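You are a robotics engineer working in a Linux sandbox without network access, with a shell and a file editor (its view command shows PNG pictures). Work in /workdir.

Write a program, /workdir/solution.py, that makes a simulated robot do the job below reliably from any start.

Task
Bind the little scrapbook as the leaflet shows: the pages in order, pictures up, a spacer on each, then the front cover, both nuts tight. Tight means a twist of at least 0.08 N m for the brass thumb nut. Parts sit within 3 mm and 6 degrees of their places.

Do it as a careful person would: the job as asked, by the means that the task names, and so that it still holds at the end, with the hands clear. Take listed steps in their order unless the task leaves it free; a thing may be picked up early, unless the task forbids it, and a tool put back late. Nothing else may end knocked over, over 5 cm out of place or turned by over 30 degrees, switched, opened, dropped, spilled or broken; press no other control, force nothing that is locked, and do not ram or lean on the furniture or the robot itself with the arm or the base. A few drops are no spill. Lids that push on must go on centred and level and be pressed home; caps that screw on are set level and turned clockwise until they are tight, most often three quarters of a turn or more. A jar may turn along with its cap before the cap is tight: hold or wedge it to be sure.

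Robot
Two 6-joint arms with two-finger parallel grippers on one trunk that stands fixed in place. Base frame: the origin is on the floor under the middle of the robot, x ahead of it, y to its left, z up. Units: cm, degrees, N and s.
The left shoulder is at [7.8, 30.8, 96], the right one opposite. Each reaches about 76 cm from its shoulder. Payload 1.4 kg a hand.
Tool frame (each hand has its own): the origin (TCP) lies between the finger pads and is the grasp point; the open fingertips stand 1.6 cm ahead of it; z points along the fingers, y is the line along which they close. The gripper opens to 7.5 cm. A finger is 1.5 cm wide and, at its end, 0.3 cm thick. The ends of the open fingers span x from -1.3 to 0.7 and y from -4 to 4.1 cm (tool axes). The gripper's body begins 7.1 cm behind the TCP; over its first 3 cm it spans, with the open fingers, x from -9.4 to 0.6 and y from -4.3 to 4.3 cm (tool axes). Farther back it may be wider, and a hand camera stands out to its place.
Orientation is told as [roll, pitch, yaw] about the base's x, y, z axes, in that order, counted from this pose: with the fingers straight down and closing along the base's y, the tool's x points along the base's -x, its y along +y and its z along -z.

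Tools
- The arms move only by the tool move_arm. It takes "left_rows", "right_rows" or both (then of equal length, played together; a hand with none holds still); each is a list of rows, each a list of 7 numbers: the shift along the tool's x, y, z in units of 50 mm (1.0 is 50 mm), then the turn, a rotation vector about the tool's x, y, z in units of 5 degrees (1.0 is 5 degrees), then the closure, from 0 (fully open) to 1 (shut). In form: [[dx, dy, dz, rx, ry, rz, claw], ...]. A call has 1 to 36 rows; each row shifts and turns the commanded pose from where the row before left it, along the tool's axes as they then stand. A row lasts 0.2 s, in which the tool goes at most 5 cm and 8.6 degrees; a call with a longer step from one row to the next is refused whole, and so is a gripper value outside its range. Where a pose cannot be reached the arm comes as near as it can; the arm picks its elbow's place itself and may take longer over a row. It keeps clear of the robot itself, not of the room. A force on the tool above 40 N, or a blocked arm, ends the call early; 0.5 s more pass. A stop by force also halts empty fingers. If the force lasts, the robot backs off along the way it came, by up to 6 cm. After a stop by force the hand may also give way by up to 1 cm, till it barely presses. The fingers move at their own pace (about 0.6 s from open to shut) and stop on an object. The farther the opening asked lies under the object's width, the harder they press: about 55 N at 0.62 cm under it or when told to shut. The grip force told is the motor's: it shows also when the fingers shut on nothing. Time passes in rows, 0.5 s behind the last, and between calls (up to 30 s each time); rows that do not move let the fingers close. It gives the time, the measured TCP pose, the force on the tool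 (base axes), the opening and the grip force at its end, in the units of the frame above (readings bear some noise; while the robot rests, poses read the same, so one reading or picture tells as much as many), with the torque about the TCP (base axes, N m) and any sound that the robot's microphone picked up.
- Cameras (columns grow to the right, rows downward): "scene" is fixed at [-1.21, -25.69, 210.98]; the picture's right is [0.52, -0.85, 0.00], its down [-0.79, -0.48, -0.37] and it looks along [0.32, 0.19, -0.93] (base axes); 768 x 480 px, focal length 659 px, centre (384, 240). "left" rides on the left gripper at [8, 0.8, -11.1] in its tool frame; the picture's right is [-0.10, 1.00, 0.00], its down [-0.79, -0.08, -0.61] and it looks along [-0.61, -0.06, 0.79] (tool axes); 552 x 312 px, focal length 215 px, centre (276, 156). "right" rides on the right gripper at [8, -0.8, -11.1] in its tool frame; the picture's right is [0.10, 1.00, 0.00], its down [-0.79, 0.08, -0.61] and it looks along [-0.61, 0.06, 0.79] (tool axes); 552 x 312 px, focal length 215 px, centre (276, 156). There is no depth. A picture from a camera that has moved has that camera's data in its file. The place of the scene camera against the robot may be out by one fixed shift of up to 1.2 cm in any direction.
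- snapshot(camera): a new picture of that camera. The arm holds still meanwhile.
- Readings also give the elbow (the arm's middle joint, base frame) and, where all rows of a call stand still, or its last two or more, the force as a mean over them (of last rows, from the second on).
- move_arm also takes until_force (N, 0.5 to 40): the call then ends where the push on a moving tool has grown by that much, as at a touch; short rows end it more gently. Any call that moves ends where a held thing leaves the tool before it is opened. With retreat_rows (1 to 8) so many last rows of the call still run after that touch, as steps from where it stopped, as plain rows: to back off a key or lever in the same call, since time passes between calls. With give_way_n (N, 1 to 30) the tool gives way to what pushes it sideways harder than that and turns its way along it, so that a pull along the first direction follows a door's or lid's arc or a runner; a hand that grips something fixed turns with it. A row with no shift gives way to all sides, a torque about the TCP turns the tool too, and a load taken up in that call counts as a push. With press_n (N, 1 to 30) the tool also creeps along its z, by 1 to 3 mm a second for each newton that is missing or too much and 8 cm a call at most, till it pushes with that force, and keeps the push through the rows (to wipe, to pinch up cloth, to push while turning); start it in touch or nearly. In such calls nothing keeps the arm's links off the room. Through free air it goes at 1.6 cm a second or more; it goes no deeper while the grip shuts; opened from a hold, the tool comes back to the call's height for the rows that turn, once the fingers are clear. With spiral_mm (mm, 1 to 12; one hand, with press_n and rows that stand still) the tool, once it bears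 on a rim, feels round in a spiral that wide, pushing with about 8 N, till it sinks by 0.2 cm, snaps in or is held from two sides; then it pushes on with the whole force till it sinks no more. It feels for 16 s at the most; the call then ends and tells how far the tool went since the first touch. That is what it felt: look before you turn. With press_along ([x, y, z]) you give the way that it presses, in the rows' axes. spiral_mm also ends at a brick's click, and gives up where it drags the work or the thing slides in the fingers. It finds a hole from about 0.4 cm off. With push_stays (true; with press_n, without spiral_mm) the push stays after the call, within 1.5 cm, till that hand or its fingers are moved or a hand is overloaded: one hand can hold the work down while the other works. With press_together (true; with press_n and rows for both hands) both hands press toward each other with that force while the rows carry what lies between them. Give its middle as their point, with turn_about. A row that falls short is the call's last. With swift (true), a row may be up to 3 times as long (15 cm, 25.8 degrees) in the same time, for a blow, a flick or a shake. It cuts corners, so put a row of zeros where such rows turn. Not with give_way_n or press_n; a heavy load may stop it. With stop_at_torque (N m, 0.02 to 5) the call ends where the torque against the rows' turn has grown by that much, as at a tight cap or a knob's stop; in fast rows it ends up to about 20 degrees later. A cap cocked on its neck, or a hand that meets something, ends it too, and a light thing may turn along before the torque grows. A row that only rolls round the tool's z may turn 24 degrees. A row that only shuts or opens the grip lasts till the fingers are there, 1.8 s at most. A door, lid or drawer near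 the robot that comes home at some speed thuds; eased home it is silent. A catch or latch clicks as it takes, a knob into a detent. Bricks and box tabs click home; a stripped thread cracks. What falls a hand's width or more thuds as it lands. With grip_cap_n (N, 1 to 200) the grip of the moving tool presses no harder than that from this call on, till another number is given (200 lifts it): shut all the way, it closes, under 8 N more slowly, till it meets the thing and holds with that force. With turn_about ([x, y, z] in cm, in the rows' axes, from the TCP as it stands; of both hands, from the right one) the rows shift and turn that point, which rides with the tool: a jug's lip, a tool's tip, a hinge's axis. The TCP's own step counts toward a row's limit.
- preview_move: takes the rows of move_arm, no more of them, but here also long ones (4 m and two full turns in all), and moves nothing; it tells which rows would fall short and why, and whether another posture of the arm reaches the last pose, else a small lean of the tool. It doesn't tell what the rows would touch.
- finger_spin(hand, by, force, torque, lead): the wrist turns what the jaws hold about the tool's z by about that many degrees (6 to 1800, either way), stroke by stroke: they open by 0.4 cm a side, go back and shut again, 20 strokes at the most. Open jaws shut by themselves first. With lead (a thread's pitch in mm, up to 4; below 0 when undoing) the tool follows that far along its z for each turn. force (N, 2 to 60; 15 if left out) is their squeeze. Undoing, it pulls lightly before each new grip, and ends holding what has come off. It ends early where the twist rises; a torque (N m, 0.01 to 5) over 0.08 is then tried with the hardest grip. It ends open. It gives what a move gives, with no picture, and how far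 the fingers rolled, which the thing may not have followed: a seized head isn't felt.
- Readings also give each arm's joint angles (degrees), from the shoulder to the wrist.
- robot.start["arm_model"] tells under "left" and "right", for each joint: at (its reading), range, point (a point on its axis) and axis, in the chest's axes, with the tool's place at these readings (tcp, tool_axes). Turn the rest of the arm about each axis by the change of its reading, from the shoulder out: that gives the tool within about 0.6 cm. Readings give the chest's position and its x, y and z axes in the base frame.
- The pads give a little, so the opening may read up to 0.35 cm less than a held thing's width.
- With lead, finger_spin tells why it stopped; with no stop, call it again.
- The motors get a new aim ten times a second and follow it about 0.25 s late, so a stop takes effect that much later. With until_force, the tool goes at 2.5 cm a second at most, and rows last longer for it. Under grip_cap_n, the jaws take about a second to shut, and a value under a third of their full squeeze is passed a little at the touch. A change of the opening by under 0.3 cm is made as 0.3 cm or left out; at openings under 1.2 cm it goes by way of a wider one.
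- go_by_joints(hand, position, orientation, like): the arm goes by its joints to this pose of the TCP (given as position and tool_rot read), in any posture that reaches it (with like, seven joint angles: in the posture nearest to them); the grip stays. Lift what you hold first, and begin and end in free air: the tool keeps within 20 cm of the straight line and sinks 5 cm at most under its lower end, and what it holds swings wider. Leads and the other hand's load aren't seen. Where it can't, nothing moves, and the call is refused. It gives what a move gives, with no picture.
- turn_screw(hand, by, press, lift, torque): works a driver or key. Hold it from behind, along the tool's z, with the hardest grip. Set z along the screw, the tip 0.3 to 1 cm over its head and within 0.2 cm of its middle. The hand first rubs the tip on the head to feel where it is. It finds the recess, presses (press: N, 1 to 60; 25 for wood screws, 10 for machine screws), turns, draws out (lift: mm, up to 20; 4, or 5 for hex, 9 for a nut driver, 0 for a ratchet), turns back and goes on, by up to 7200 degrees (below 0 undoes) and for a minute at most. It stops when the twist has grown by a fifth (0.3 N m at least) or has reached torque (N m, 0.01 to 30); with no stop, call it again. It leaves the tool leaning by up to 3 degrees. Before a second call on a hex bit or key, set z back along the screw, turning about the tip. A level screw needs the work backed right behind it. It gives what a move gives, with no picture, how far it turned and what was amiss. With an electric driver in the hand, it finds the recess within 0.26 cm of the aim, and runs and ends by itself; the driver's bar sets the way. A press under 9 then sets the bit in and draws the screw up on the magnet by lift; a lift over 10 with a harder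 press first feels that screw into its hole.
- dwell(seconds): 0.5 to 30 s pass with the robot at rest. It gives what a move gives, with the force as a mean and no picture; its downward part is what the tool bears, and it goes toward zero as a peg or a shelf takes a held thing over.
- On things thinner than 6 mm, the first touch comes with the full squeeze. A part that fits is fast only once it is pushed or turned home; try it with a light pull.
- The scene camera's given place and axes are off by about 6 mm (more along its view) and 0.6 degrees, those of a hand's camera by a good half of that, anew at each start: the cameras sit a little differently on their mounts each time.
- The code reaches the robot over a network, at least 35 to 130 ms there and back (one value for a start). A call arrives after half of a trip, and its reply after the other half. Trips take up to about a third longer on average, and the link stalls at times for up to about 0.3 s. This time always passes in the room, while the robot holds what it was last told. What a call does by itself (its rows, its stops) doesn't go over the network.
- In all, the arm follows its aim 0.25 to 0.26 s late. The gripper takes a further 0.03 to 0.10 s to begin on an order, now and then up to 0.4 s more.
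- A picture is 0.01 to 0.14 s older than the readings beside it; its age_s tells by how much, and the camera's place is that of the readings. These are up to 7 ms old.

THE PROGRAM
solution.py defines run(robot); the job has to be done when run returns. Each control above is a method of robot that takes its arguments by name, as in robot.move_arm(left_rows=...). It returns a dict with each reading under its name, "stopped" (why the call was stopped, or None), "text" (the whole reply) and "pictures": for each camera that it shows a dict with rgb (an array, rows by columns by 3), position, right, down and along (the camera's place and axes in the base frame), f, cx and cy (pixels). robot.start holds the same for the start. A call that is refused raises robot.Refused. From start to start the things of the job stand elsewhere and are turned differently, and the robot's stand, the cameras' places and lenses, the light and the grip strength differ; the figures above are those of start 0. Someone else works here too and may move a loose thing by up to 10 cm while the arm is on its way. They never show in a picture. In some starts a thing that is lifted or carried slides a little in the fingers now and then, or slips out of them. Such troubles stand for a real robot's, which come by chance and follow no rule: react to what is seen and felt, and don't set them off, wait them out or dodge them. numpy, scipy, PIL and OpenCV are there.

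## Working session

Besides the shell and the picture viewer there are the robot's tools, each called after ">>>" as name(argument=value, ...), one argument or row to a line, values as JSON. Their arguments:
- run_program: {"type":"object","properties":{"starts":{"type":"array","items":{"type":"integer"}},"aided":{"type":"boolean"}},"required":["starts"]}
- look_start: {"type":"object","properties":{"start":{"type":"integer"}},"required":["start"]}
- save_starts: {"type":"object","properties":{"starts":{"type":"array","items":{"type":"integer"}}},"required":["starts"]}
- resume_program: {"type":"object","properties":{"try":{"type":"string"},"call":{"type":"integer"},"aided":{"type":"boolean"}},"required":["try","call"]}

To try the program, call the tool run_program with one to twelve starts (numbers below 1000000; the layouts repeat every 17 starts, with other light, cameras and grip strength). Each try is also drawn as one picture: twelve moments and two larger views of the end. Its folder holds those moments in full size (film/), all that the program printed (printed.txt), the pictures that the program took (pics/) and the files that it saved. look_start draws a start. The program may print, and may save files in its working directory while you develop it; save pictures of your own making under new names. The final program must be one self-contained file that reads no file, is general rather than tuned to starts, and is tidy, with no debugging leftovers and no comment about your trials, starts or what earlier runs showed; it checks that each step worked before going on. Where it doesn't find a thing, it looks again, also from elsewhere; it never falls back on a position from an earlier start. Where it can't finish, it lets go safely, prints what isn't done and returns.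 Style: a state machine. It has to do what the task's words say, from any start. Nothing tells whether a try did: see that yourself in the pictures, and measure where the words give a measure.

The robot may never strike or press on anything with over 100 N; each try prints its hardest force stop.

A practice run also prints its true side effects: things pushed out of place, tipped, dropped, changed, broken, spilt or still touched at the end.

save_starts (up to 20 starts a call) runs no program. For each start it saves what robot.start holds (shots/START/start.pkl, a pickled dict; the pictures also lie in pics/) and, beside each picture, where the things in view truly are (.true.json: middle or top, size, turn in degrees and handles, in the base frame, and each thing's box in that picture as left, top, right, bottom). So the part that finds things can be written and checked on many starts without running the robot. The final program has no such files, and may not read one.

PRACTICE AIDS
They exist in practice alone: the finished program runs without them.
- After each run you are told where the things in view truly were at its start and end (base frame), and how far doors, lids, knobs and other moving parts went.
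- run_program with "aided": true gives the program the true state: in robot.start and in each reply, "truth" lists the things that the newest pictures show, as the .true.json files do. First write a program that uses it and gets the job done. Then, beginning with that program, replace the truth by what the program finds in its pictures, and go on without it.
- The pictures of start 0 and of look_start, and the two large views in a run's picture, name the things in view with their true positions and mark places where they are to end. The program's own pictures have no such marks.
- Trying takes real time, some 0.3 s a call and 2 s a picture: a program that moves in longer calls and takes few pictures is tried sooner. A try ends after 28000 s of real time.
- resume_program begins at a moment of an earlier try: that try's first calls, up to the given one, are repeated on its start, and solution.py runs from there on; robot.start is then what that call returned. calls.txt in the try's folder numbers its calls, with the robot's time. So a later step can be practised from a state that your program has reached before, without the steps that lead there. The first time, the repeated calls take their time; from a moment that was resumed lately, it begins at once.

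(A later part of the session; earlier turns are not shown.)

```bash
cd /workdir; cat src/a_geom.py src/b_belief.py src/c_models.py
```

```text
"""Binds the little scrapbook: four pages with a spacer on each, the front cover, two thumb nuts.

The hand cameras find everything. Models of the things are fitted to the edges in each picture,
and one Kalman filter holds the poses of the things together with the errors of the arms' readings.
A state machine picks, threads and screws, and checks each step in a picture before it goes on.
Units are cm and degrees; the turns inside pose changes are radians.
"""
import collections
import functools
import itertools

import cv2
import numpy as np
from scipy.linalg import block_diag
from scipy.ndimage import gaussian_filter1d
from scipy.spatial import ConvexHull
from scipy.spatial.transform import Rotation

# ---------------------------------------------------------------- geometry

X, Y, Z = np.eye(3)
FINGERS_DOWN = np.diag([-1.0, 1.0, -1.0])


def rotation(vector):
    return cv2.Rodrigues(np.asarray(vector, float))[0]


def turn(axis, degrees):
    return rotation(np.radians(degrees) * np.asarray(axis, float))


def pose(rot=np.eye(3), at=(0, 0, 0)):
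    matrix = np.eye(4)
    matrix[:3, :3], matrix[:3, 3] = rot, at
    return matrix


def inv(matrix):
    return pose(matrix[:3, :3].T, -matrix[:3, :3].T @ matrix[:3, 3])


def apply(matrix, points):
    return np.asarray(points, float) @ matrix[:3, :3].T + matrix[:3, 3]


def raised(matrix, height):
    return pose(at=height * Z) @ matrix


def nudge(matrix, change):
    """The pose shifted by change[:3] and turned by change[3:] about its own origin."""
    return pose(rotation(change[3:]) @ matrix[:3, :3], matrix[:3, 3] + change[:3])


def change_between(start, end):
    """The change that nudges start into end."""
    return np.r_[end[:3, 3] - start[:3, 3], Rotation.from_matrix(end[:3, :3] @ start[:3, :3].T).as_rotvec()]


def carried_to(lever):
    """Turns a change told at one point into the same motion told at the point + lever."""
    matrix = np.eye(6)
    matrix[:3, 3:] = np.cross(np.eye(3), lever).T
    return matrix


def heading(matrix):
    return np.degrees(np.arctan2(matrix[1, 0], matrix[0, 0]))


def tilt(matrix):
    return np.degrees(np.arccos(np.clip(matrix[2, 2], -1, 1)))


def unit(vectors):
    return vectors / np.maximum(np.linalg.norm(vectors, axis=-1, keepdims=True), 1e-9)


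def spread(shift, degrees):
    """Six standard deviations of a pose, from one or three each for its place and its turn."""
    return np.r_[np.broadcast_to(shift, 3), np.radians(np.broadcast_to(degrees, 3))]


# ---------------------------------------------------------------- belief

class Belief:
    """Mean and covariance of all that is estimated, in blocks of six numbers."""

    def __init__(self):
        self.mean, self.cov = np.zeros(0), np.zeros((0, 0))

    @property
    def state(self):
        return self.mean.copy(), self.cov.copy()

    @state.setter
    def state(self, state):
        self.mean, self.cov = (array.copy() for array in state)

    def add(self, deviations):
        self.mean = np.r_[self.mean, np.zeros(6)]
        self.cov = block_diag(self.cov, np.diag(np.square(deviations)))
        return slice(len(self.mean) - 6, len(self.mean))

    def loosen(self, slot, deviations, axes=np.eye(3)):
        motions = np.kron(np.eye(2), axes) * deviations
        self.cov[slot, slot] += motions @ motions.T

    def fade(self, slot, keep, deviations):
        """Keeps a share of what is known of a block and lets the rest go back to the given spread."""
        self.mean[slot] *= keep
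        self.cov[slot] *= keep
        self.cov[:, slot] *= keep
        self.loosen(slot, np.sqrt(1 - keep ** 2) * deviations)

    def tell(self, index, value, deviation):
        """Takes in a measurement of one number."""
        gain = self.cov[index] / (self.cov[index, index] + deviation ** 2)
        self.mean = self.mean + gain * (value - self.mean[index])
        self.cov = self.cov - np.outer(gain, self.cov[index])


class Frame:
    """An uncertain pose, told against a parent frame or, without one, against the robot's base."""

    def __init__(self, belief, parent=None, anchor=np.eye(4), deviations=np.zeros(6)):
        self.belief, self.parent, self.anchor = belief, parent, anchor
        self.slot = belief.add(deviations)

    @property
    def local(self):
        return nudge(self.anchor, self.belief.mean[self.slot])

    @property
    def pose(self):
        return self.parent.pose @ self.local if self.parent else self.local

    def motion(self, point):
        """How the frame moves, told at a point in base axes, as the belief's numbers change."""
        rows = self.parent.motion(point) if self.parent else np.zeros((6, len(self.belief.mean)))
        axes = self.parent.pose[:3, :3] if self.parent else np.eye(3)
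        rows[:, self.slot] += carried_to(point - self.pose[:3, 3]) @ np.kron(np.eye(2), axes)
        return rows

    def put(self, parent, local, deviations):
        """Forgets where the frame was and sets it anew."""
        self.parent, self.anchor = parent, local
        self.belief.fade(self.slot, 0, deviations)

    def hand_to(self, parent):
        """Keeps the frame where it is, but lets it ride with another parent from now on."""
        here = self.pose
        mix = np.eye(len(self.belief.mean))
        mix[self.slot] = np.kron(np.eye(2), parent.pose[:3, :3].T) @ (
            self.motion(here[:3, 3]) - parent.motion(here[:3, 3]))
        self.belief.cov = mix @ self.belief.cov @ mix.T
        self.parent, self.anchor = parent, inv(parent.pose) @ here
        self.belief.mean[self.slot] = 0

    def loosen(self, shift, degrees, axes=np.eye(3)):
        self.belief.loosen(self.slot, spread(shift, degrees), axes)


# ---------------------------------------------------------------- models
# A flat part has its origin under the middle between its holes, and y points to its hole end.

UNKNOWN = (np.nan,) * 3
COLOURS = dict(board=(68, 85, 71), table=(130, 110, 88), wood=(155, 127, 87), cradle=(123, 98, 68),
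               cover=(110, 66, 42), white=(180, 174, 167), gold=(200, 168, 100), brass=(85, 60, 20),
               blue=(95, 122, 150), yellow=(190, 163, 78), green=(116, 145, 106), pink=(175, 120, 128),
               spacer=(108, 102, 98), finger=(36, 36, 33))
HOLES = np.array([[-1.8, 0, 0], [1.8, 0, 0]])
HOLE_RADIUS, POST_RADIUS, POST_TOP, POST_SHOULDER, BACK_TOP = 0.3, 0.24, 3.5, 2.5, 0.4
NUT_RADIUS, NUT_HEIGHT, THREAD_START, THREAD_PITCH = 0.81, 1.0, 3.37, 0.08
BOARD = (-17.5, 12.5, -42.7, 33.3)
REST_LEVEL, BOARD_LEVEL, TABLE_LEVEL = LEVELS = 0.0, -1.0, -1.9
BOOK_HEIGHT = 75.4
FAIR_MATCH, GOOD_MATCH, SURE_MATCH = 0.35, 0.62, 0.75
LONG_RESTS = [*itertools.product((-7.5, 1.71), (14.96, 29.46)), (1.71, -16.58)]
SHORT_RESTS = [(-8.0, -18.2 - 5.5 * row) for row in range(4)]


class Solid:
    """A convex solid, perhaps with upright holes and with rectangles printed on its level faces."""

    def __init__(self, corners, colour, holes=(), prints=(), shade=0.8):
        self.corners = np.array(corners, float)
        faces = np.unique(ConvexHull(self.corners).equations.round(7), axis=0)
        self.normals, self.offsets = faces[:, :3], -faces[:, 3]
        self.colour, self.holes, self.prints, self.shade = np.array(colour, float), holes, prints, shade

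    def span(self, origin, rays):
        """Where the rays enter and leave, and by which face they enter."""
        rate = rays @ self.normals.T
        rate[rate == 0] = 1e-12
        reach = (self.offsets - self.normals @ origin) / rate
        entries = np.where(rate < 0, reach, -np.inf)
        return entries.max(1), np.where(rate > 0, reach, np.inf).min(1), entries.argmax(1)

    def cast(self, origin, rays):
        """Which rays hit, at what depth, and the colour there."""
        near, far, face = self.span(origin, rays)
        hit = np.flatnonzero((near < far) & (near > 0))
        entry, leave = (origin + depth[hit, None] * rays[hit] for depth in (near, far))
        level, stopped = np.abs(self.normals[face[hit], 2]) > 0.9, np.ones(len(hit), bool)
        colour = np.tile(self.colour, (len(hit), 1))
        for (x0, x1, y0, y1), ink in self.prints:
            colour[level & (entry[:, 0] > x0) & (entry[:, 0] < x1) & (entry[:, 1] > y0) & (entry[:, 1] < y1)] = ink
        for middle in self.holes:
            enters, leaves = (np.hypot(*(points - middle)[:, :2].T) < HOLE_RADIUS for points in (entry, leave))
            stopped &= ~(enters & leaves)
            level &= ~enters
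        colour[~level] *= self.shade
        return hit[stopped], near[hit][stopped], colour[stopped]


def block(x0, x1, y0, y1, z0, z1, colour, **more):
    return Solid(list(itertools.product((x0, x1), (y0, y1), (z0, z1))), colour, **more)


def rod(middle, radius, z0, z1, colour, **more):
    return Solid(np.vstack([ring(middle + z * Z, radius * 1.005, 24)[:, :3] for z in (z0, z1)]), colour, **more)


def line(start, end, count):
    """Edge points along a line, each with its direction."""
    start, end = np.array(start, float), np.array(end, float)
    return np.c_[start + (np.arange(count)[:, None] + 0.5) / count * (end - start),
                 np.tile(unit(end - start), (count, 1))]


def outline(x0, x1, y0, y1, z, gap=0.55):
    corners = np.array([(x0, y0, z), (x1, y0, z), (x1, y1, z), (x0, y1, z), (x0, y0, z)])
    return np.vstack([line(a, b, int(np.ceil(np.linalg.norm(b - a) / gap))) for a, b in zip(corners, corners[1:])])


def ring(middle, radius, count):
    angle = np.linspace(0, 2 * np.pi, count, endpoint=False)
    out = np.c_[np.cos(angle), np.sin(angle), 0 * angle]
    return np.c_[middle + radius * out, np.cross(Z, out)]


def inset(rectangle, by):
    return tuple(np.add(rectangle, (by, -by, by, -by)))


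class Shape:
    """Solids, the edges worth measuring on them, and upright rods whose flanks count as edges too.

    It counts as seen where more than least_match of its edges match; tips are the ways it may lie after a fall;
    size_doubt is the share by which it may look larger or smaller than it is.
    """

    def __init__(self, colour, solids, edges=(), rods=(), thickness=0.0, shiny=False,
                 least_match=GOOD_MATCH, tips=(), size_doubt=0.0):
        self.colour, self.solids, self.rods = np.array(colour, float), solids, rods
        self.fixed_edges, self.thickness, self.shiny = np.vstack([np.zeros((0, 6)), *edges]), thickness, shiny
        self.least_match, self.tips, self.size_doubt = least_match, [np.eye(3), *tips], size_doubt
        self.corners = np.vstack([solid.corners for solid in solids])
        self.low, self.high = self.corners.min(0), self.corners.max(0)
        self.middle, self.round, self.long = (self.low + self.high) / 2, self.high[0] < 1, self.low[1] < -5
        self.flat = 0 < thickness < NUT_HEIGHT
        self.bounds = block(*np.c_[self.low - 0.01, self.high + 0.01].ravel(), UNKNOWN)

    def edges(self, eye):
        edges = [self.fixed_edges]
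        for middle, radius, z0, z1, count in self.rods:
            toward = (eye - middle) * (1, 1, 0)
            near = min(radius / np.linalg.norm(toward), 1)
            for side in (-1, 1):
                foot = middle + radius * (near * unit(toward) + side * np.sqrt(1 - near ** 2) * np.cross(Z, unit(toward)))
                edges.append(line(foot + z0 * Z, foot + z1 * Z, count))
        return np.vstack(edges)

    def turned(self, rot):
        """The pose that turns the shape about its middle."""
        return pose(rot, self.middle - rot @ self.middle)


def hole_rims(z):
    return [ring(middle + z * Z, HOLE_RADIUS, 10) for middle in HOLES]


def both_ways(axis, *angles):
    return [turn(axis, way * angle) for angle in angles for way in (-1, 1)]


def page_shape(colour):
    strip, leaf, frame = (-2.8, 2.8, -1.2, 0.9), (-2.8, 2.8, -10.3, -1.2), (-2.22, 2.22, -9.38, -2.14)
    return Shape(colour, [block(*strip, 0, 0.2, colour, holes=HOLES),
                          block(*leaf, 0, 0.5, colour, prints=[(frame, COLOURS['white']), (inset(frame, 0.2), UNKNOWN)])],
                 [outline(*strip, 0.2, 0.45), outline(*strip, 0, 0.45), outline(*leaf, 0.5), outline(*frame, 0.5), *hole_rims(0.2)],
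                 thickness=0.2, tips=both_ways(X, 15, 30) + both_ways(Y, 18, 36))


def spacer_shape():
    strip = (-2.8, 2.8, -0.85, 0.85)
    return Shape(COLOURS['spacer'], [block(*strip, 0, 0.3, COLOURS['spacer'], holes=HOLES)],
                 [outline(*strip, 0.3, 0.35), outline(*strip, 0, 0.35), *hole_rims(0.3)],
                 thickness=0.3, tips=both_ways(X, 30, 60, 88) + both_ways(Y, 15, 30))


def front_shape():
    brown, cover, frame = COLOURS['cover'], (-2.9, 2.9, -10.5, 1.0), (-1.645, 1.645, -9.14, -2.65)
    prints = [(frame, COLOURS['gold']), (inset(frame, 0.1), brown), ((-2.9, 2.9, -1.14, -1.08), np.multiply(brown, 0.5))]
    return Shape(brown, [block(*cover, 0, 0.4, brown, holes=HOLES, prints=prints)],
                 [outline(*cover, 0.4), outline(*cover, 0), outline(*frame, 0.4), line((-2.9, -1.08, 0.4), (2.9, -1.08, 0.4), 10),
                  *hole_rims(0.4)], thickness=0.4, tips=both_ways(X, 15, 30) + both_ways(Y, 18, 36))


def nut_shape():
    centre = np.zeros(3)
    return Shape(COLOURS['brass'], [rod(centre, NUT_RADIUS, 0.05, NUT_HEIGHT, COLOURS['brass'], shade=0.6)],
                 [ring(0.05 * Z, NUT_RADIUS, 24), ring(NUT_HEIGHT * Z, NUT_RADIUS, 24)],
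                 rods=[(centre, NUT_RADIUS, 0.15, NUT_HEIGHT - 0.1, 4)], thickness=NUT_HEIGHT, least_match=0.5, size_doubt=0.05,
                 tips=[turn(turn(Z, way) @ X, 40) for way in range(0, 360, 60)]
                 + [turn(turn(Z, way) @ X, 90) for way in range(0, 180, 15)])


def crown_shape():
    """A nut over the book: its flank mirrors the cover, so that only the chamfered rim of its top can be relied on."""
    radius = NUT_RADIUS - 0.035
    return Shape(COLOURS['brass'], [rod(np.zeros(3), radius, 0.05, NUT_HEIGHT, COLOURS['brass'], shade=np.nan)],
                 [ring(NUT_HEIGHT * Z, radius, 32)], thickness=NUT_HEIGHT, least_match=FAIR_MATCH, size_doubt=0.3)


def back_shape():
    cover, sheet = (-2.9, 2.9, -10.5, 1.0), (-2.627, 2.627, -10.238, -1.09)
    return Shape(COLOURS['white'], [block(*cover, 0, BACK_TOP, COLOURS['cover'], prints=[(sheet, COLOURS['white'])])],
                 [outline(*cover, BACK_TOP), outline(*sheet, BACK_TOP)], least_match=FAIR_MATCH)


def cradle_shape():
    cradle = (-3.4, 3.4, -11.0, 1.5)
    solids, edges = [block(*cradle, BOARD_LEVEL, 0, COLOURS['cradle'])], [outline(*cradle, 0)]
    for x, y, (wide, long) in itertools.product(cradle[:2], cradle[2:], ((2.14, 0.435), (0.435, 2.14))):
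        stop = (*sorted((x, x - np.sign(x) * wide)), *sorted((y, y - np.sign(y) * long)))
        solids.append(block(*stop, 0, 0.3, COLOURS['wood']))
        edges.append(outline(*stop, 0.3))
    return Shape(COLOURS['cradle'], solids, edges, least_match=FAIR_MATCH)


def posts_shape():
    top = POST_TOP - 0.08
    return Shape(COLOURS['brass'], [rod(foot, POST_RADIUS, BACK_TOP, top, COLOURS['brass'], shade=1) for foot in HOLES],
                 [ring(foot + top * Z, POST_RADIUS, 8) for foot in HOLES],
                 rods=[(foot, POST_RADIUS, BACK_TOP + 0.2, top - 0.1, 10) for foot in HOLES], shiny=True, least_match=FAIR_MATCH)


def board_shape():
    """The work board that carries the cradle, and the table round it."""
    return Shape(COLOURS['board'],
                 [block(*BOARD, TABLE_LEVEL, BOARD_LEVEL, COLOURS['wood'], prints=[(BOARD, COLOURS['board'])]),
                  block(*inset(BOARD, -20), TABLE_LEVEL - 1, TABLE_LEVEL, COLOURS['table'])],
                 [outline(*BOARD, BOARD_LEVEL, 1.5)], least_match=FAIR_MATCH)


def rests_shape():
    """The pairs of wooden blocks on which the flat parts are laid out."""
    tops = [(x - 1.91, x + 1.91, y + by - 0.41, y + by + 0.41) for x, y in LONG_RESTS for by in (-1.825, -8.235)]
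    tops += [(x + by - 0.31, x + by + 0.31, y - 0.51, y + 0.51) for x, y in SHORT_RESTS for by in (-0.9, 0.9)]
    return Shape(COLOURS['wood'], [block(*top, BOARD_LEVEL, REST_LEVEL, COLOURS['wood'], shade=0.4) for top in tops],
                 [outline(*top, REST_LEVEL, 1.1) for top in tops])


def finger_shape(side):
    """One finger, with its pad in the plane y = 0 of the tool's axes."""
    tip = np.array([(0.7, 0, 1.25), (0.25, 0, 1.68), (-0.5, 0, 1.68), (-4.4, 0, -2.4), (0.7, 0, -2.4),
                    (0.7, 0.14, 1.25), (0.7, 0.95, -2.4), (-4.4, 0.95, -2.4)]) * (1, side, 1)
    root = np.array([(0.9, -0.1, -1.6), (-3.9, -0.1, -1.6), (0.9, 1.0, -1.6), (-3.9, 1.0, -1.6),
                     (1.2, -0.1, -7), (-9.4, -0.1, -7), (1.2, 2.8, -7), (-9.4, 2.8, -7)]) * (1, side, 1)
    return Shape(COLOURS['finger'], [Solid(tip, COLOURS['finger'], shade=1), Solid(root, UNKNOWN)],
                 [line(tip[a], tip[b], count) for a, b, count in ((0, 1, 3), (1, 2, 3), (2, 3, 24), (5, 6, 20))])


def palm_shape():
    return Shape(UNKNOWN, [block(-10, 1.2, -7, 7, -10, -5.2, UNKNOWN), block(-9, 1.2, -4.5, 4.5, -22, -10, UNKNOWN)])


NUT, CROWN = nut_shape(), crown_shape()


class Body:
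    """A shape that rides with a frame."""

    size_doubt = 0.0

    def __init__(self, name, shape, frame, offset=np.eye(4)):
        self.name, self.shape, self.frame, self.offset = name, shape, frame, offset

    @property
    def pose(self):
        return self.frame.pose @ self.offset

    @property
    def middle(self):
        return apply(self.pose, self.shape.middle)

    def gap(self, point):
        """About how far a point lies outside the body."""
        local = apply(inv(self.pose), point)
        return min((solid.normals @ local - solid.offsets).max() for solid in self.shape.solids)
```

```bash
cd /workdir; cat src/d_vision.py src/e_arm.py
```

```text
# ---------------------------------------------------------------- pictures

def told_pose(picture):
    axes = np.c_[picture['right'], picture['down'], picture['along']]
    return pose(Rotation.from_matrix(axes).as_matrix(), picture['position'])


class View:
    """A picture, the frame of its camera, and the gain that takes the models' colours to its own."""

    def __init__(self, picture, camera):
        self.rgb, self.camera, self.gain = picture['rgb'].astype(np.float32), camera, np.ones(3)
        self.focus, self.centre = picture['f'], np.array([picture['cx'], picture['cy']]) - 0.5
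        self.size = np.array(self.rgb.shape[1::-1])
        self.follow()

    def follow(self):
        self.pose = self.camera.pose
        self.eye = self.pose[:3, 3]

    def grid(self, step):
        return np.stack(np.meshgrid(*(np.arange(step // 2, size, step) for size in self.size)), -1).reshape(-1, 2)

    def rays(self, pixels):
        return np.c_[(pixels - self.centre) / self.focus, np.ones(len(pixels))] @ self.pose[:3, :3].T

    def project(self, points, camera=None):
        seen = apply(inv(self.pose if camera is None else camera), points)
        return self.centre + self.focus * seen[..., :2] / np.maximum(seen[..., 2:], 1e-3), seen[..., 2]

    def inside(self, pixels):
        return ((pixels > 4) & (pixels < self.size - 5)).all(-1)

    def sample(self, pixels):
        pixels = pixels.astype(np.float32)
        return cv2.remap(self.rgb, pixels[..., 0], pixels[..., 1], cv2.INTER_CUBIC, borderMode=cv2.BORDER_REPLICATE)

    def cast(self, bodies, pixels):
        """What the models show at the pixels: depth, colour and the index of the body."""
        rays = self.rays(pixels.reshape(-1, 2))
        depth, colour, owner = np.full(len(rays), np.inf), np.full(rays.shape, np.nan), np.full(len(rays), -1)
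        for index, body in enumerate(bodies):
            into = inv(body.pose)
            origin, local = apply(into, self.eye), rays @ into[:3, :3].T
            near, far, _ = body.shape.bounds.span(origin, local)
            close = np.flatnonzero((near < far) & (far > 0))
            for solid in body.shape.solids if len(close) else ():
                hit, reach, paint = solid.cast(origin, local[close])
                front = reach < depth[close[hit]]
                hit = close[hit[front]]
                depth[hit], colour[hit], owner[hit] = reach[front], paint[front], index
        return depth, colour, owner

    def balance(self, bodies):
        """Sets the gain from where the models expect the board, or else from all known colours."""
        pixels = self.grid(8)
        expected, seen = self.cast(bodies, pixels)[1], self.rgb[pixels[:, 1], pixels[:, 0]]
        board = (expected == COLOURS['board']).all(1)
        use = board if board.sum() > 60 else np.isfinite(expected).all(1)
        if use.any():
            self.gain = np.median(seen[use] / expected[use], axis=0)

    def colours_on(self, body, bodies):
        """The picture's colours, less the gain, where a body should show its own colour from among the others."""
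        corners, pixels = self.project(apply(body.pose, body.shape.bounds.corners))[0], self.grid(2)
        pixels = pixels[((pixels > corners.min(0)) & (pixels < corners.max(0))).all(1)]
        _, colour, owner = self.cast([body] + [other for other in bodies if other is not body], pixels)
        column, row = pixels[(owner == 0) & ((colour == body.shape.colour).all(1) | (body.shape is NUT))].T
        return self.rgb[row, column] / self.gain

    def rates(self, points, normals, about):
        """How the points move along their normals, in pixels, as their body is nudged about a point."""
        seen = apply(inv(self.pose), points)
        shift = np.c_[normals, -(normals * seen[:, :2]).sum(1) / seen[:, 2]] @ self.pose[:3, :3].T
        shift *= self.focus / seen[:, 2:]
        return np.c_[shift, np.cross(points - about, shift)]


class Edges:
    """Edge points of one body, and the pixels at which a picture shows them."""

    def __init__(self, body, local, normals, found, trust, crease):
        self.body, self.local, self.normals, self.found, self.trust, self.crease = body, local, normals, found, trust, crease

    def misses(self, view):
        return ((self.found - view.project(apply(self.body.pose, self.local))[0]) * self.normals).sum(1)

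    def match(self, view):
        """The share of the edge points that the picture shows where the model has them. A flat part's creases hardly show."""
        weights = np.where(self.crease & self.body.shape.flat, 0.2, 1)
        return np.average((self.trust > 0.25) & (np.abs(self.misses(view)) < 1.0), weights=weights)

    def equations(self, view, tolerance):
        """Robust normal equations for the belief's numbers, damped by what a model can be trusted to."""
        place = self.body.pose
        misses, rates = self.misses(view), view.rates(apply(place, self.local), self.normals, place[:3, 3])
        weighted = rates.T * (self.trust / (1 + (misses / tolerance) ** 2) ** 2 / max(0.5, tolerance / 2) ** 2)
        nearer = np.r_[self.body.size_doubt * (view.eye - self.body.middle), 0, 0, 0]
        damping = np.linalg.inv(np.eye(6) + weighted @ rates @ (np.diag(spread(0.015, 0.1) ** 2) + np.outer(nearer, nearer)))
        motion = self.body.frame.motion(place[:3, 3]) - view.camera.motion(place[:3, 3])
        return motion.T @ damping @ weighted @ rates @ motion, motion.T @ damping @ weighted @ misses


def visible_edges(view, bodies, wanted):
    """The edge points of the wanted bodies that nothing hides: body index, place on it, pixel, normal, depth."""
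    groups = []
    for body in wanted:
        place = body.pose
        edges = body.shape.edges(apply(inv(place), view.eye))
        pixels, depth = view.project(apply(place, edges[:, :3]))
        along = unit(view.project(apply(place, edges[:, :3] + 0.01 * edges[:, 3:]))[0] - pixels)
        groups.append((np.full(len(edges), bodies.index(body)), edges[:, :3], pixels, along @ [[0, 1], [-1, 0]], depth))
    who, local, pixels, normals, depth = map(np.concatenate, zip(*groups))
    shown = (depth > 2) & view.inside(pixels)
    shown[shown] = view.cast(bodies, pixels[shown])[0] > depth[shown] - 0.12
    return who[shown], local[shown], pixels[shown], normals[shown], depth[shown]


ACROSS = np.arange(-3.75, 4, 0.5)
RUNS, EVEN_LIGHT = 5, 0.0006


def expected_runs(view, bodies, covers, who, pixels, normals, distance):
    """The runs of one colour that the models show across each edge point, and how far they can be relied on.

    Three more runs, a red, a green and a blue one, stand for a background whose colour is not known.
    """
    depth, colour, owner = (array.reshape(len(who), len(ACROSS), *array.shape[1:]) for array in
                            view.cast(bodies + covers, pixels[:, None] + ACROSS[:, None] * normals[:, None]))
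    own, middle = owner == who[:, None], len(ACROSS) // 2
    free = np.isnan(colour).any(2) | ((owner >= len(bodies)) & ~own)
    hidden = free & ~own & (depth < distance[:, None] - 0.6)
    colour = np.where(free[..., None], 0, colour * view.gain)
    steps = np.abs(np.diff(colour, axis=1)).sum(2)
    run = np.cumsum(np.pad(steps > 0, ((0, 0), (1, 0))), axis=1)
    breaks = hidden[:, 1:] | hidden[:, :-1] | ((steps > 0) & ~own[:, 1:] & ~own[:, :-1])
    cuts = np.cumsum(np.pad(breaks, ((0, 0), (1, 0))), axis=1)
    run += RUNS // 2 - run[:, [middle]] + 1
    sure = (cuts == cuts[:, [middle]]) & (run >= 0) & (run < RUNS) & ~hidden
    window = np.clip(1 - 3 * gaussian_filter1d(1.0 - sure, 1.5, axis=1), 0, 1)
    usable = (steps[:, middle - 1] > 15 * view.gain.mean()) & (window[:, middle - 1:middle + 1].min(1) > 0.6)
    window *= np.exp(-0.5 * (ACROSS / np.where(free, 1.8, 2.6)) ** 2)
    runs = ((run[:, None] == np.arange(RUNS)[:, None]) & sure[:, None])[..., None] * colour[:, None]
    runs = np.concatenate([runs, 100.0 * (free & sure)[:, None, :, None] * np.eye(3)[:, None]], axis=1)
    crease = own[:, middle - 1:middle + 1].all(1) & (np.abs(unit(colour[:, middle - 1]) - unit(colour[:, middle])).sum(1) < 1e-6)
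    return gaussian_filter1d(runs, 1.5, axis=2, mode='nearest'), window, crease, usable & own[:, middle - 1:middle + 1].any(1)


def measure_edges(view, bodies, covers, wanted, reach):
    """Slides the models' colours along each edge's normal, up to reach pixels, to where they fit best.

    Each run of colour takes its own brightness, as shadows fall unevenly; on brass, brightness is left out.
    """
    who, local, pixels, normals, depth = visible_edges(view, bodies + covers, wanted)
    if not len(who):
        return []
    runs, window, crease, usable = expected_runs(view, bodies, covers, who, pixels, normals, depth)
    if not usable.any():
        return []
    who, local, pixels, normals, runs, window, crease = (
        array[usable] for array in (who, local, pixels, normals, runs, window, crease))
    shifts = np.arange(-2 * reach, 2 * reach + 1) / 2
    spots = pixels[:, None] + np.arange(ACROSS[0] - reach, ACROSS[-1] + reach + 0.1, 0.5)[:, None] * normals[:, None]
    sideways = (normals @ [[0, 1], [-1, 0]])[:, None]
    seen = gaussian_filter1d(sum(view.sample(spots + k * sideways) for k in (-0.9, 0, 0.9)) / 3, 0.7, axis=1)
    seen = np.lib.stride_tricks.sliding_window_view(seen, len(ACROSS), axis=1).swapaxes(2, 3)
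    glare = np.array([body.shape.shiny * unit(body.shape.colour * view.gain) if body.shape.shiny else 0 * Z
                      for body in bodies + covers])[who, None, None]
    share = (window / window.sum(1, keepdims=True))[:, None, :, None]

    def prepared(profiles):
        profiles = profiles - glare * (profiles * glare).sum(3, keepdims=True)
        level = (profiles * share).sum(2, keepdims=True)
        return ((profiles - 0.75 * level) * np.sqrt(share)).reshape(*profiles.shape[:2], -1), (level ** 2).sum((2, 3))

    (runs, brightness), (seen, level) = prepared(runs), prepared(seen)
    present = (brightness > 1) & (np.arange(RUNS + 3) < RUNS)
    link = np.diff(np.eye(RUNS + 3), axis=0) * (present[:, 1:] & present[:, :-1])[..., None]
    stiffness = EVEN_LIGHT * (np.sqrt(brightness) * present).sum(1)[:, None, None] ** 2 * link.swapaxes(1, 2) @ link
    stiffness += 1e-3 * np.eye(RUNS + 3)
    overlap, power = seen @ runs.swapaxes(1, 2), (seen ** 2).sum(2)
    left = power - ((overlap @ np.linalg.inv(runs @ runs.swapaxes(1, 2) + stiffness)) * overlap).sum(2)
    contrast = np.maximum(power - 0.25 ** 2 * level, 0)
    likeness = (contrast - left) / (contrast + 6 * view.gain.mean() ** 2)
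    each, best = np.arange(len(who)), np.clip((likeness - 0.15 * (shifts / reach) ** 2).argmax(1), 1, len(shifts) - 2)
    before, peak, after = (likeness[each, best + k] for k in (-1, 0, 1))
    shift = shifts[best] + 0.5 * np.clip(0.5 * (before - after) / np.minimum(before - 2 * peak + after, -1e-6), -1, 1)
    found, trust = pixels + shift[:, None] * normals, np.clip((peak - 0.4) / 0.4, 0, 1)
    groups = [(body, who == (bodies + covers).index(body)) for body in wanted]
    return [Edges(body, local[mine], normals[mine], found[mine], trust[mine], crease[mine]) for body, mine in groups if mine.sum() >= 8]


def shows_wrong_face(view, nut):
    """Whether the face that a nut shows belies its pose: only its bottom has a hole."""
    facing = unit(apply(inv(nut.pose), view.eye) - nut.shape.middle)[2]
    rings = np.array([ring((NUT_HEIGHT if facing > 0 else 0.05) * Z, radius, 16)[:, :3] for radius in (0.08, 0.52)])
    inner, outer = view.sample(view.project(apply(nut.pose, rings))[0]).sum(2)
    return abs(facing) > 0.4 and (inner.mean() < 0.6 * np.percentile(outer, 20)) == (facing > 0)


def merit(body, match):
    """How good a fit is. A nut's outline fits several slants, but it seldom lies tipped."""
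    slant = min(tilt(body.pose), 180 - tilt(body.pose))
    return match - body.shape.round * (0 if slant < 15 else 0.05 if slant > 75 else 0.25)


def colour_features(rgb):
    logs = np.log(np.maximum(rgb, 0) + 4)
    return np.stack([logs[..., 0] - logs[..., 1], logs[..., 2] - logs[..., 1], logs.mean(-1)], -1)


def colour_likeness(rgb, shape, shading=0.4):
    """From 0 to 1, how much colours are like a shape's own. Brass mirrors its surroundings, so it gets more leeway."""
    unlike = (colour_features(rgb) - colour_features(shape.colour)) / ((0.2, 0.4, 0.7) if shape.round else (0.13, 0.15, shading))
    return np.exp(-0.5 * (unlike ** 2).sum(-1))


def colour_pattern(shape, gap, size):
    """Seen from above about its middle: where a shape has its own colour, and a rim where it has not."""
    offsets = (np.arange(size) - size // 2) * gap
    points = shape.middle + np.stack(np.meshgrid(offsets, offsets, [0]), -1).reshape(-1, 3)
    eye, depth, colour = shape.middle + 1000 * Z, np.full(len(points), np.inf), np.zeros(points.shape)
    for solid in shape.solids:
        hit, reach, paint = solid.cast(eye, points - eye)
        front = reach < depth[hit]
        depth[hit[front]], colour[hit[front]] = reach[front], paint[front]
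    own = (colour == shape.colour).all(1).reshape(size, size).astype(np.float32)
    near = cv2.dilate(own, cv2.getStructuringElement(cv2.MORPH_ELLIPSE, (2 * round(0.9 / gap) + 1,) * 2))
    return own, (near - own) * np.isfinite(colour).all(1).reshape(size, size).astype(np.float32)


def colour_guesses(view, shape, plane, zone, hidden, count):
    """Places in a zone of a level plane at which the picture has the shape's colour pattern, best first.

    Each is given as the poses that it may mean: a long shape may lie either way round.
    """
    gap = 0.2 if shape.round else 0.25
    xs, ys = np.arange(*zone[:2], gap), np.arange(*zone[2:], gap)
    pixels, depth = view.project(apply(plane, np.stack(np.meshgrid(xs, ys, [0]), -1)[:, :, 0]))
    free = view.inside(pixels) & (depth > 2) & (depth < 70)
    free[free] = ~hidden(pixels[free], depth[free])
    alike, free = (colour_likeness(view.sample(pixels) / view.gain, shape) * free).astype(np.float32), free.astype(np.float32)
    size = 2 * round((np.linalg.norm((shape.high - shape.low)[:2]) / 2 + 1) / gap) + 1
    pattern, best, angles = colour_pattern(shape, gap, size), np.zeros(free.shape), np.zeros(free.shape)
    for angle in [0] if shape.round else range(0, 360, 10):
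        spin, shares = cv2.getRotationMatrix2D((size // 2, size // 2), -angle, 1), []
        for mask in pattern:
            mask = cv2.warpAffine(mask, spin, (size, size)) / mask.sum()
            total, shown = (cv2.filter2D(image, -1, mask, borderType=cv2.BORDER_CONSTANT) for image in (alike, free))
            shares.append(total / np.maximum(shown, 0.7))
        score = shares[0] - shares[1]
        angles[score > best] = angle
        best = np.maximum(best, score)
    guesses = []
    while len(guesses) < count and best.max() > 0.2:
        row, column = np.unravel_index(best.argmax(), best.shape)
        guesses.append([plane @ pose(turn(Z, angles[row, column] + half), (xs[column], ys[row], 0))
                        @ pose(at=-shape.middle * (1, 1, 0)) for half in ((0, 180) if shape.long else (0,))])
        cv2.circle(best, (int(column), int(row)), round(1.6 / gap), 0, -1)
    return guesses


# ---------------------------------------------------------------- arms
# Joints here: swing, shoulder, elbow, wrist pitch, wrist side, roll.

SHOULDERS = dict(left=np.array([6.0, 30.0, 96.0]), right=np.array([6.0, -30.0, 96.0]))
SHOULDER_OUT, UPPER_ARM, FOREARM, STRAIGHT_ELBOW, WRIST_LINK = 2.0, 26.4, 25.224, 13.76, 7.4
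WRIST_TO_TCP = np.array([4.4, 0, 16.6])
JOINT_LOW, JOINT_HIGH = np.array([-110, -40, 18, -87.5, -85, -117.5]), np.array([110, 110, 150, 87.5, 85, 117.5])
INWARD_SWING = 68
FRICTION = np.array([0.25, 1.0, 0.7, 0.9, 0.5, 0.5])
LEAST_STROKE = np.array([1.2, 2.8, 2.5, 2.5, 1.8, 1.8])
SLACK = spread(0.22, 0.35)
ROW_UNITS = spread(5, 5)
OPEN = 7.5


def tool_at(shoulder, joints):
    swing, upper, elbow, wrist, side, roll = joints
    pitch = 180 - upper - elbow - wrist
    links, angles = [UPPER_ARM, FOREARM, WRIST_LINK], np.radians([upper, upper + elbow - STRAIGHT_ELBOW, 180 - pitch])
    plane = turn(Z, swing)
    rot = plane @ turn(Y, -pitch) @ turn(X, side) @ turn(Z, roll) @ FINGERS_DOWN
    return pose(rot, shoulder + plane @ (SHOULDER_OUT + links @ np.sin(angles), 0, links @ np.cos(angles))
                + rot @ WRIST_TO_TCP)


def joints_at(shoulder, tool):
    """The joint angles for a pose of the tool. Beyond reach, the elbow's angle falls below straight."""
    wrist = tool[:3, 3] - tool[:3, :3] @ WRIST_TO_TCP - shoulder
    swing = np.degrees(np.arctan2(wrist[1], wrist[0]))
    rot = turn(Z, -swing) @ tool[:3, :3] @ FINGERS_DOWN
    pitch, side, roll = np.arctan2(-rot[0, 2], rot[2, 2]), np.arcsin(-rot[1, 2]), np.arctan2(rot[1, 0], rot[1, 1])
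    out = np.hypot(*wrist[:2]) - SHOULDER_OUT - WRIST_LINK * np.sin(pitch)
    up = wrist[2] + WRIST_LINK * np.cos(pitch)
    cosine = (out ** 2 + up ** 2 - UPPER_ARM ** 2 - FOREARM ** 2) / (2 * UPPER_ARM * FOREARM)
    bend = np.arccos(max(cosine, -1)) if cosine < 1 else 1 - cosine
    upper = np.arctan2(out, up) - np.arctan2(FOREARM * np.sin(bend), UPPER_ARM + FOREARM * np.cos(bend))
    upper, bend, pitch, side, roll = np.degrees([upper, bend, pitch, side, roll])
    elbow = bend + STRAIGHT_ELBOW
    return np.array([swing, upper, elbow, 180 - pitch - upper - elbow, side, roll])


def joint_room(joints):
    """The degrees that the joints have to spare. For the stretched arm, each cm to spare counts as four."""
    return min((joints - JOINT_LOW).min(), (JOINT_HIGH - joints).min(), 26 * np.radians(joints[2] - STRAIGHT_ELBOW) ** 2)


class Setback(Exception):
    """A step did not work."""


class Stopped(Setback):
    """A move ended early."""


class Arm:
    """One arm. As a frame it is where the tool truly is: the readings plus their estimated errors."""

    def __init__(self, robot, belief, name):
        self.robot, self.belief, self.name, self.shoulder = robot, belief, name, SHOULDERS[name]
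        self.offsets, self.slack = belief.add([1.0, 1.5, 2.0, 3.0, 3.0, 3.0]), belief.add(SLACK)
        self.joints = self.aim = self.goal = self.command = self.rows_unconfirmed = self.reply = self.held_width = None
        self.droop, self.practice, self.opening, self.fingers_found = np.zeros(6), 0, OPEN, False
        self.take_reply(robot.start)
        self.lose_aim()
        mount = inv(tool_at(self.shoulder, self.joints)) @ told_pose(robot.start['pictures'][name])
        self.camera = Frame(belief, self, mount, spread(0.22, 0.35))
        self.camera.loosen(0.45 * Z, 0, mount[:3, :3])
        self.fingers = [Body('finger', finger_shape(side), self) for side in (-1, 1)]
        self.palm = Body('palm', palm_shape(), self)

    @property
    def pose(self):
        return self.pose_for(self.joints)

    def pose_for(self, joints):
        return nudge(tool_at(self.shoulder, joints + self.belief.mean[self.offsets]), self.belief.mean[self.slack])

    def joints_for(self, tool):
        return joints_at(self.shoulder, nudge(tool, -self.belief.mean[self.slack])) - self.belief.mean[self.offsets]

    def room(self, tool):
        """How many degrees the joints have to spare at a pose; below zero it is out of reach or too near the trunk."""
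        joints = self.joints_for(tool)
        return min(joint_room(joints), joint_room(joints_at(self.shoulder, tool)), INWARD_SWING + np.sign(self.shoulder[1]) * joints[0])

    def motion(self, point):
        here, rows = self.pose, np.zeros((6, len(self.belief.mean)))
        rows[:, self.slack] = np.eye(6)
        for index, step in enumerate(np.eye(6) * 0.01):
            change = (self.pose_for(self.joints + step) - here) / 0.01
            spin = change[:3, :3] @ here[:3, :3].T
            rows[:, self.offsets.start + index] = *change[:3, 3], spin[2, 1], spin[0, 2], spin[1, 0]
        return carried_to(point - here[:3, 3]) @ rows

    @property
    def width(self):
        return self.reply[self.name + '_width']

    def covers(self):
        """The bodies of the hand, as they stand now."""
        for side, finger in zip((-1, 1), self.fingers):
            finger.offset = pose(at=side * self.width / 2 * Y)
        return [*self.fingers, self.palm]

    def take_reading(self, tool):
        if self.joints is not None:
            change = change_between(tool_at(self.shoulder, self.joints), tool)
            moved = np.linalg.norm(change * (1, 1, 1, 20, 20, 20))
            self.belief.fade(self.slack, np.exp(-moved / 40 - min(moved, 0.3) / 4), SLACK)
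        self.joints = joints_at(self.shoulder, tool)

    def take_reply(self, reply):
        self.reply = reply
        rot = Rotation.from_euler('xyz', reply[self.name + '_tool_rot'], degrees=True).as_matrix()
        self.take_reading(pose(rot @ FINGERS_DOWN, reply[self.name + '_position']))

    def photograph(self):
        picture = self.robot.snapshot(camera=self.name)['pictures'][self.name]
        self.take_reading(told_pose(picture) @ inv(self.camera.anchor))
        if self.goal is not None:
            self.learn_droop()
        return View(picture, self.camera)

    def learn_droop(self):
        """Corrects later aims by how far the joints have stayed off their goal; the more tries at a place, the less."""
        self.practice += 1
        self.droop = np.clip(self.droop + max(0.3, 0.7 / self.practice) * (self.goal - self.joints), -4.5, 4.5)
        self.goal = None

    def lose_aim(self):
        """At the start and after a stop, the arm's aim is only known to lie near where it stands."""
        self.aim, self.command, self.rows_unconfirmed = self.joints, tool_at(self.shoulder, self.joints), np.inf

    def confirm_aim(self, after_rows=0):
        """Gives the aim as an absolute pose, since rows add up with small errors. For free air only."""
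        if self.rows_unconfirmed <= after_rows:
            return
        angles = Rotation.from_matrix(self.command[:3, :3] @ FINGERS_DOWN).as_euler('xyz', degrees=True)
        try:
            self.take_reply(self.robot.go_by_joints(
                hand=self.name, position=self.command[:3, 3].tolist(), orientation=angles.tolist(),
                like=list(self.reply[self.name + '_joint angles'])))
        except self.robot.Refused:
            return
        self.rows_unconfirmed = 0
        self.check_hold()

    def play(self, aims, openings=None, **options):
        """Moves through joint aims, a row for each, or more rows where a step is too long for one."""
        rows, self.goal = [], None
        for aim, self.opening in zip(np.clip(aims, JOINT_LOW, JOINT_HIGH), openings or [self.opening] * len(aims)):
            change = change_between(self.command, tool_at(self.shoulder, aim))
            count = int(max(np.linalg.norm(change[:3]) / 4, np.degrees(np.linalg.norm(change[3:])) / 8.2)) + 1
            for share in np.arange(1, count + 1) / count:
                tool = tool_at(self.shoulder, self.aim + share * (aim - self.aim))
                row = np.round(change_between(np.eye(4), inv(self.command) @ tool) / ROW_UNITS, 3) * (aim != self.aim).any()
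                self.command = self.command @ nudge(np.eye(4), row * ROW_UNITS)
                rows.append([*row.tolist(), float(1 - self.opening / OPEN)])
            self.aim = aim
        self.rows_unconfirmed += len(rows)
        for first in range(0, len(rows), 36):
            self.take_reply(self.robot.move_arm(**{self.name + '_rows': rows[first:first + 36]}, **options))
            stopped = self.reply['stopped'] or 'out of reach' in self.reply['text'] and 'out of reach'
            if stopped:
                self.lose_aim()
            if stopped == 'out of reach':
                self.confirm_aim()
            self.check_hold()
            if stopped:
                raise Stopped(f'the {self.name} arm stopped: {stopped}')

    def check_hold(self):
        """Opens at once when a held thing is gone, lest the fingers shut on something else."""
        if self.opening > 0:
            self.held_width = None
        elif self.held_width is None:
            self.held_width = self.width
        elif self.width < self.held_width - 0.4 or self.reply[self.name + '_finger_force'] < 1.5:
            self.play([self.aim], [min(self.held_width + 1.4, OPEN)])
            raise Setback(f'the {self.name} hand has lost its hold')

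    def grip(self, force):
        self.play([self.aim], [0], grip_cap_n=force)

    def release(self, opening):
        """Stops pressing on what the hand holds, then opens."""
        self.play([self.joints + self.droop] * 2, [self.opening, opening])

    def within_reach(self, tool):
        """The pose, drawn toward the shoulder as far as the elbow needs it."""
        inward = unit((self.shoulder - tool[:3, 3]) * (1, 1, 0))
        while min(self.joints_for(tool)[2], joints_at(self.shoulder, tool)[2]) < JOINT_LOW[2] + 4:
            tool = pose(at=0.2 * inward) @ tool
        return tool

    def route(self, start, end, step):
        """Joint angles along a straight way of the TCP."""
        first, last = self.joints_for(start), self.joints_for(end)
        change = change_between(start, end)
        count = int(max(np.linalg.norm(change[:3]) / step, np.abs(last - first)[5] / 7)) + 1
        return [self.joints_for(self.within_reach(pose(self.pose_for(first + share * (last - first))[:3, :3],
                                                       start[:3, 3] + share * change[:3])))
                for share in np.arange(1, count + 1) / count]

    def travel(self, tool, height, opening=None):
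        """Goes to a pose, with the TCP no lower than height between the way up and the way down."""
        here = self.pose
        up, over = (self.within_reach(raised(end, max(0, height - end[2, 3]))) for end in (here, tool))
        route = self.route(here, up, 1.5) + self.route(up, over, 3.0) + self.route(over, tool, 1.5)
        self.droop, self.practice = np.clip(self.droop, -2, 2), 0
        self.play([joints + self.droop for joints in route], opening and [opening] * len(route))

    def rise(self, height):
        """Goes straight up to a height, if it is lower."""
        self.travel(self.within_reach(raised(self.pose, max(0, height - self.pose[2, 3]))), 0)
        self.confirm_aim()

    def approach(self, tool):
        """Backs off and comes down on a pose, always in the same way, so that the joints' friction repeats."""
        if self.room(tool) < -1:
            raise Setback(f'a pose is beyond the {self.name} arm')
        goal = self.joints_for(tool)
        stroke = goal - self.joints_for(self.within_reach(raised(tool, 2.0)))
        way = np.where(stroke < -0.05, -1, 1)
        stroke = way * np.maximum(np.abs(stroke), LEAST_STROKE)
        aim = goal + self.droop + way * FRICTION
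        self.play([aim - share * stroke for share in (0.5, 1, *np.linspace(1, 0, 9) ** 2)])
        self.goal = goal

    def glide(self, tools, grip=None, **options):
        """Follows a smooth way, each joint aimed ahead by its friction. With grip, the fingers shut first."""
        goals = np.array([self.joints] + [self.joints_for(tool) for tool in tools])
        aims = list(goals[1:] + self.droop + np.clip(np.diff(goals, axis=0) / 0.15, -1, 1) * FRICTION)
        if grip:
            self.play([self.aim] + aims, [0] * len(goals), grip_cap_n=grip, **options)
        else:
            self.play(aims, **options)
            self.goal = goals[-1]

    def shift(self, by, sway=0):
        """Adds a small shift, told in base axes, to the present aim. On the way, the hand may sway about the upright."""
        here, shares = self.pose, np.linspace(0, 1, 17 if sway else 5)[1:]
        changes = np.c_[np.outer(shares, by), np.outer(np.sin(4 * np.pi * shares), np.radians(sway) * Z)]
        self.play([self.aim + self.joints_for(nudge(here, change)) - self.joints_for(here) for change in changes])
```

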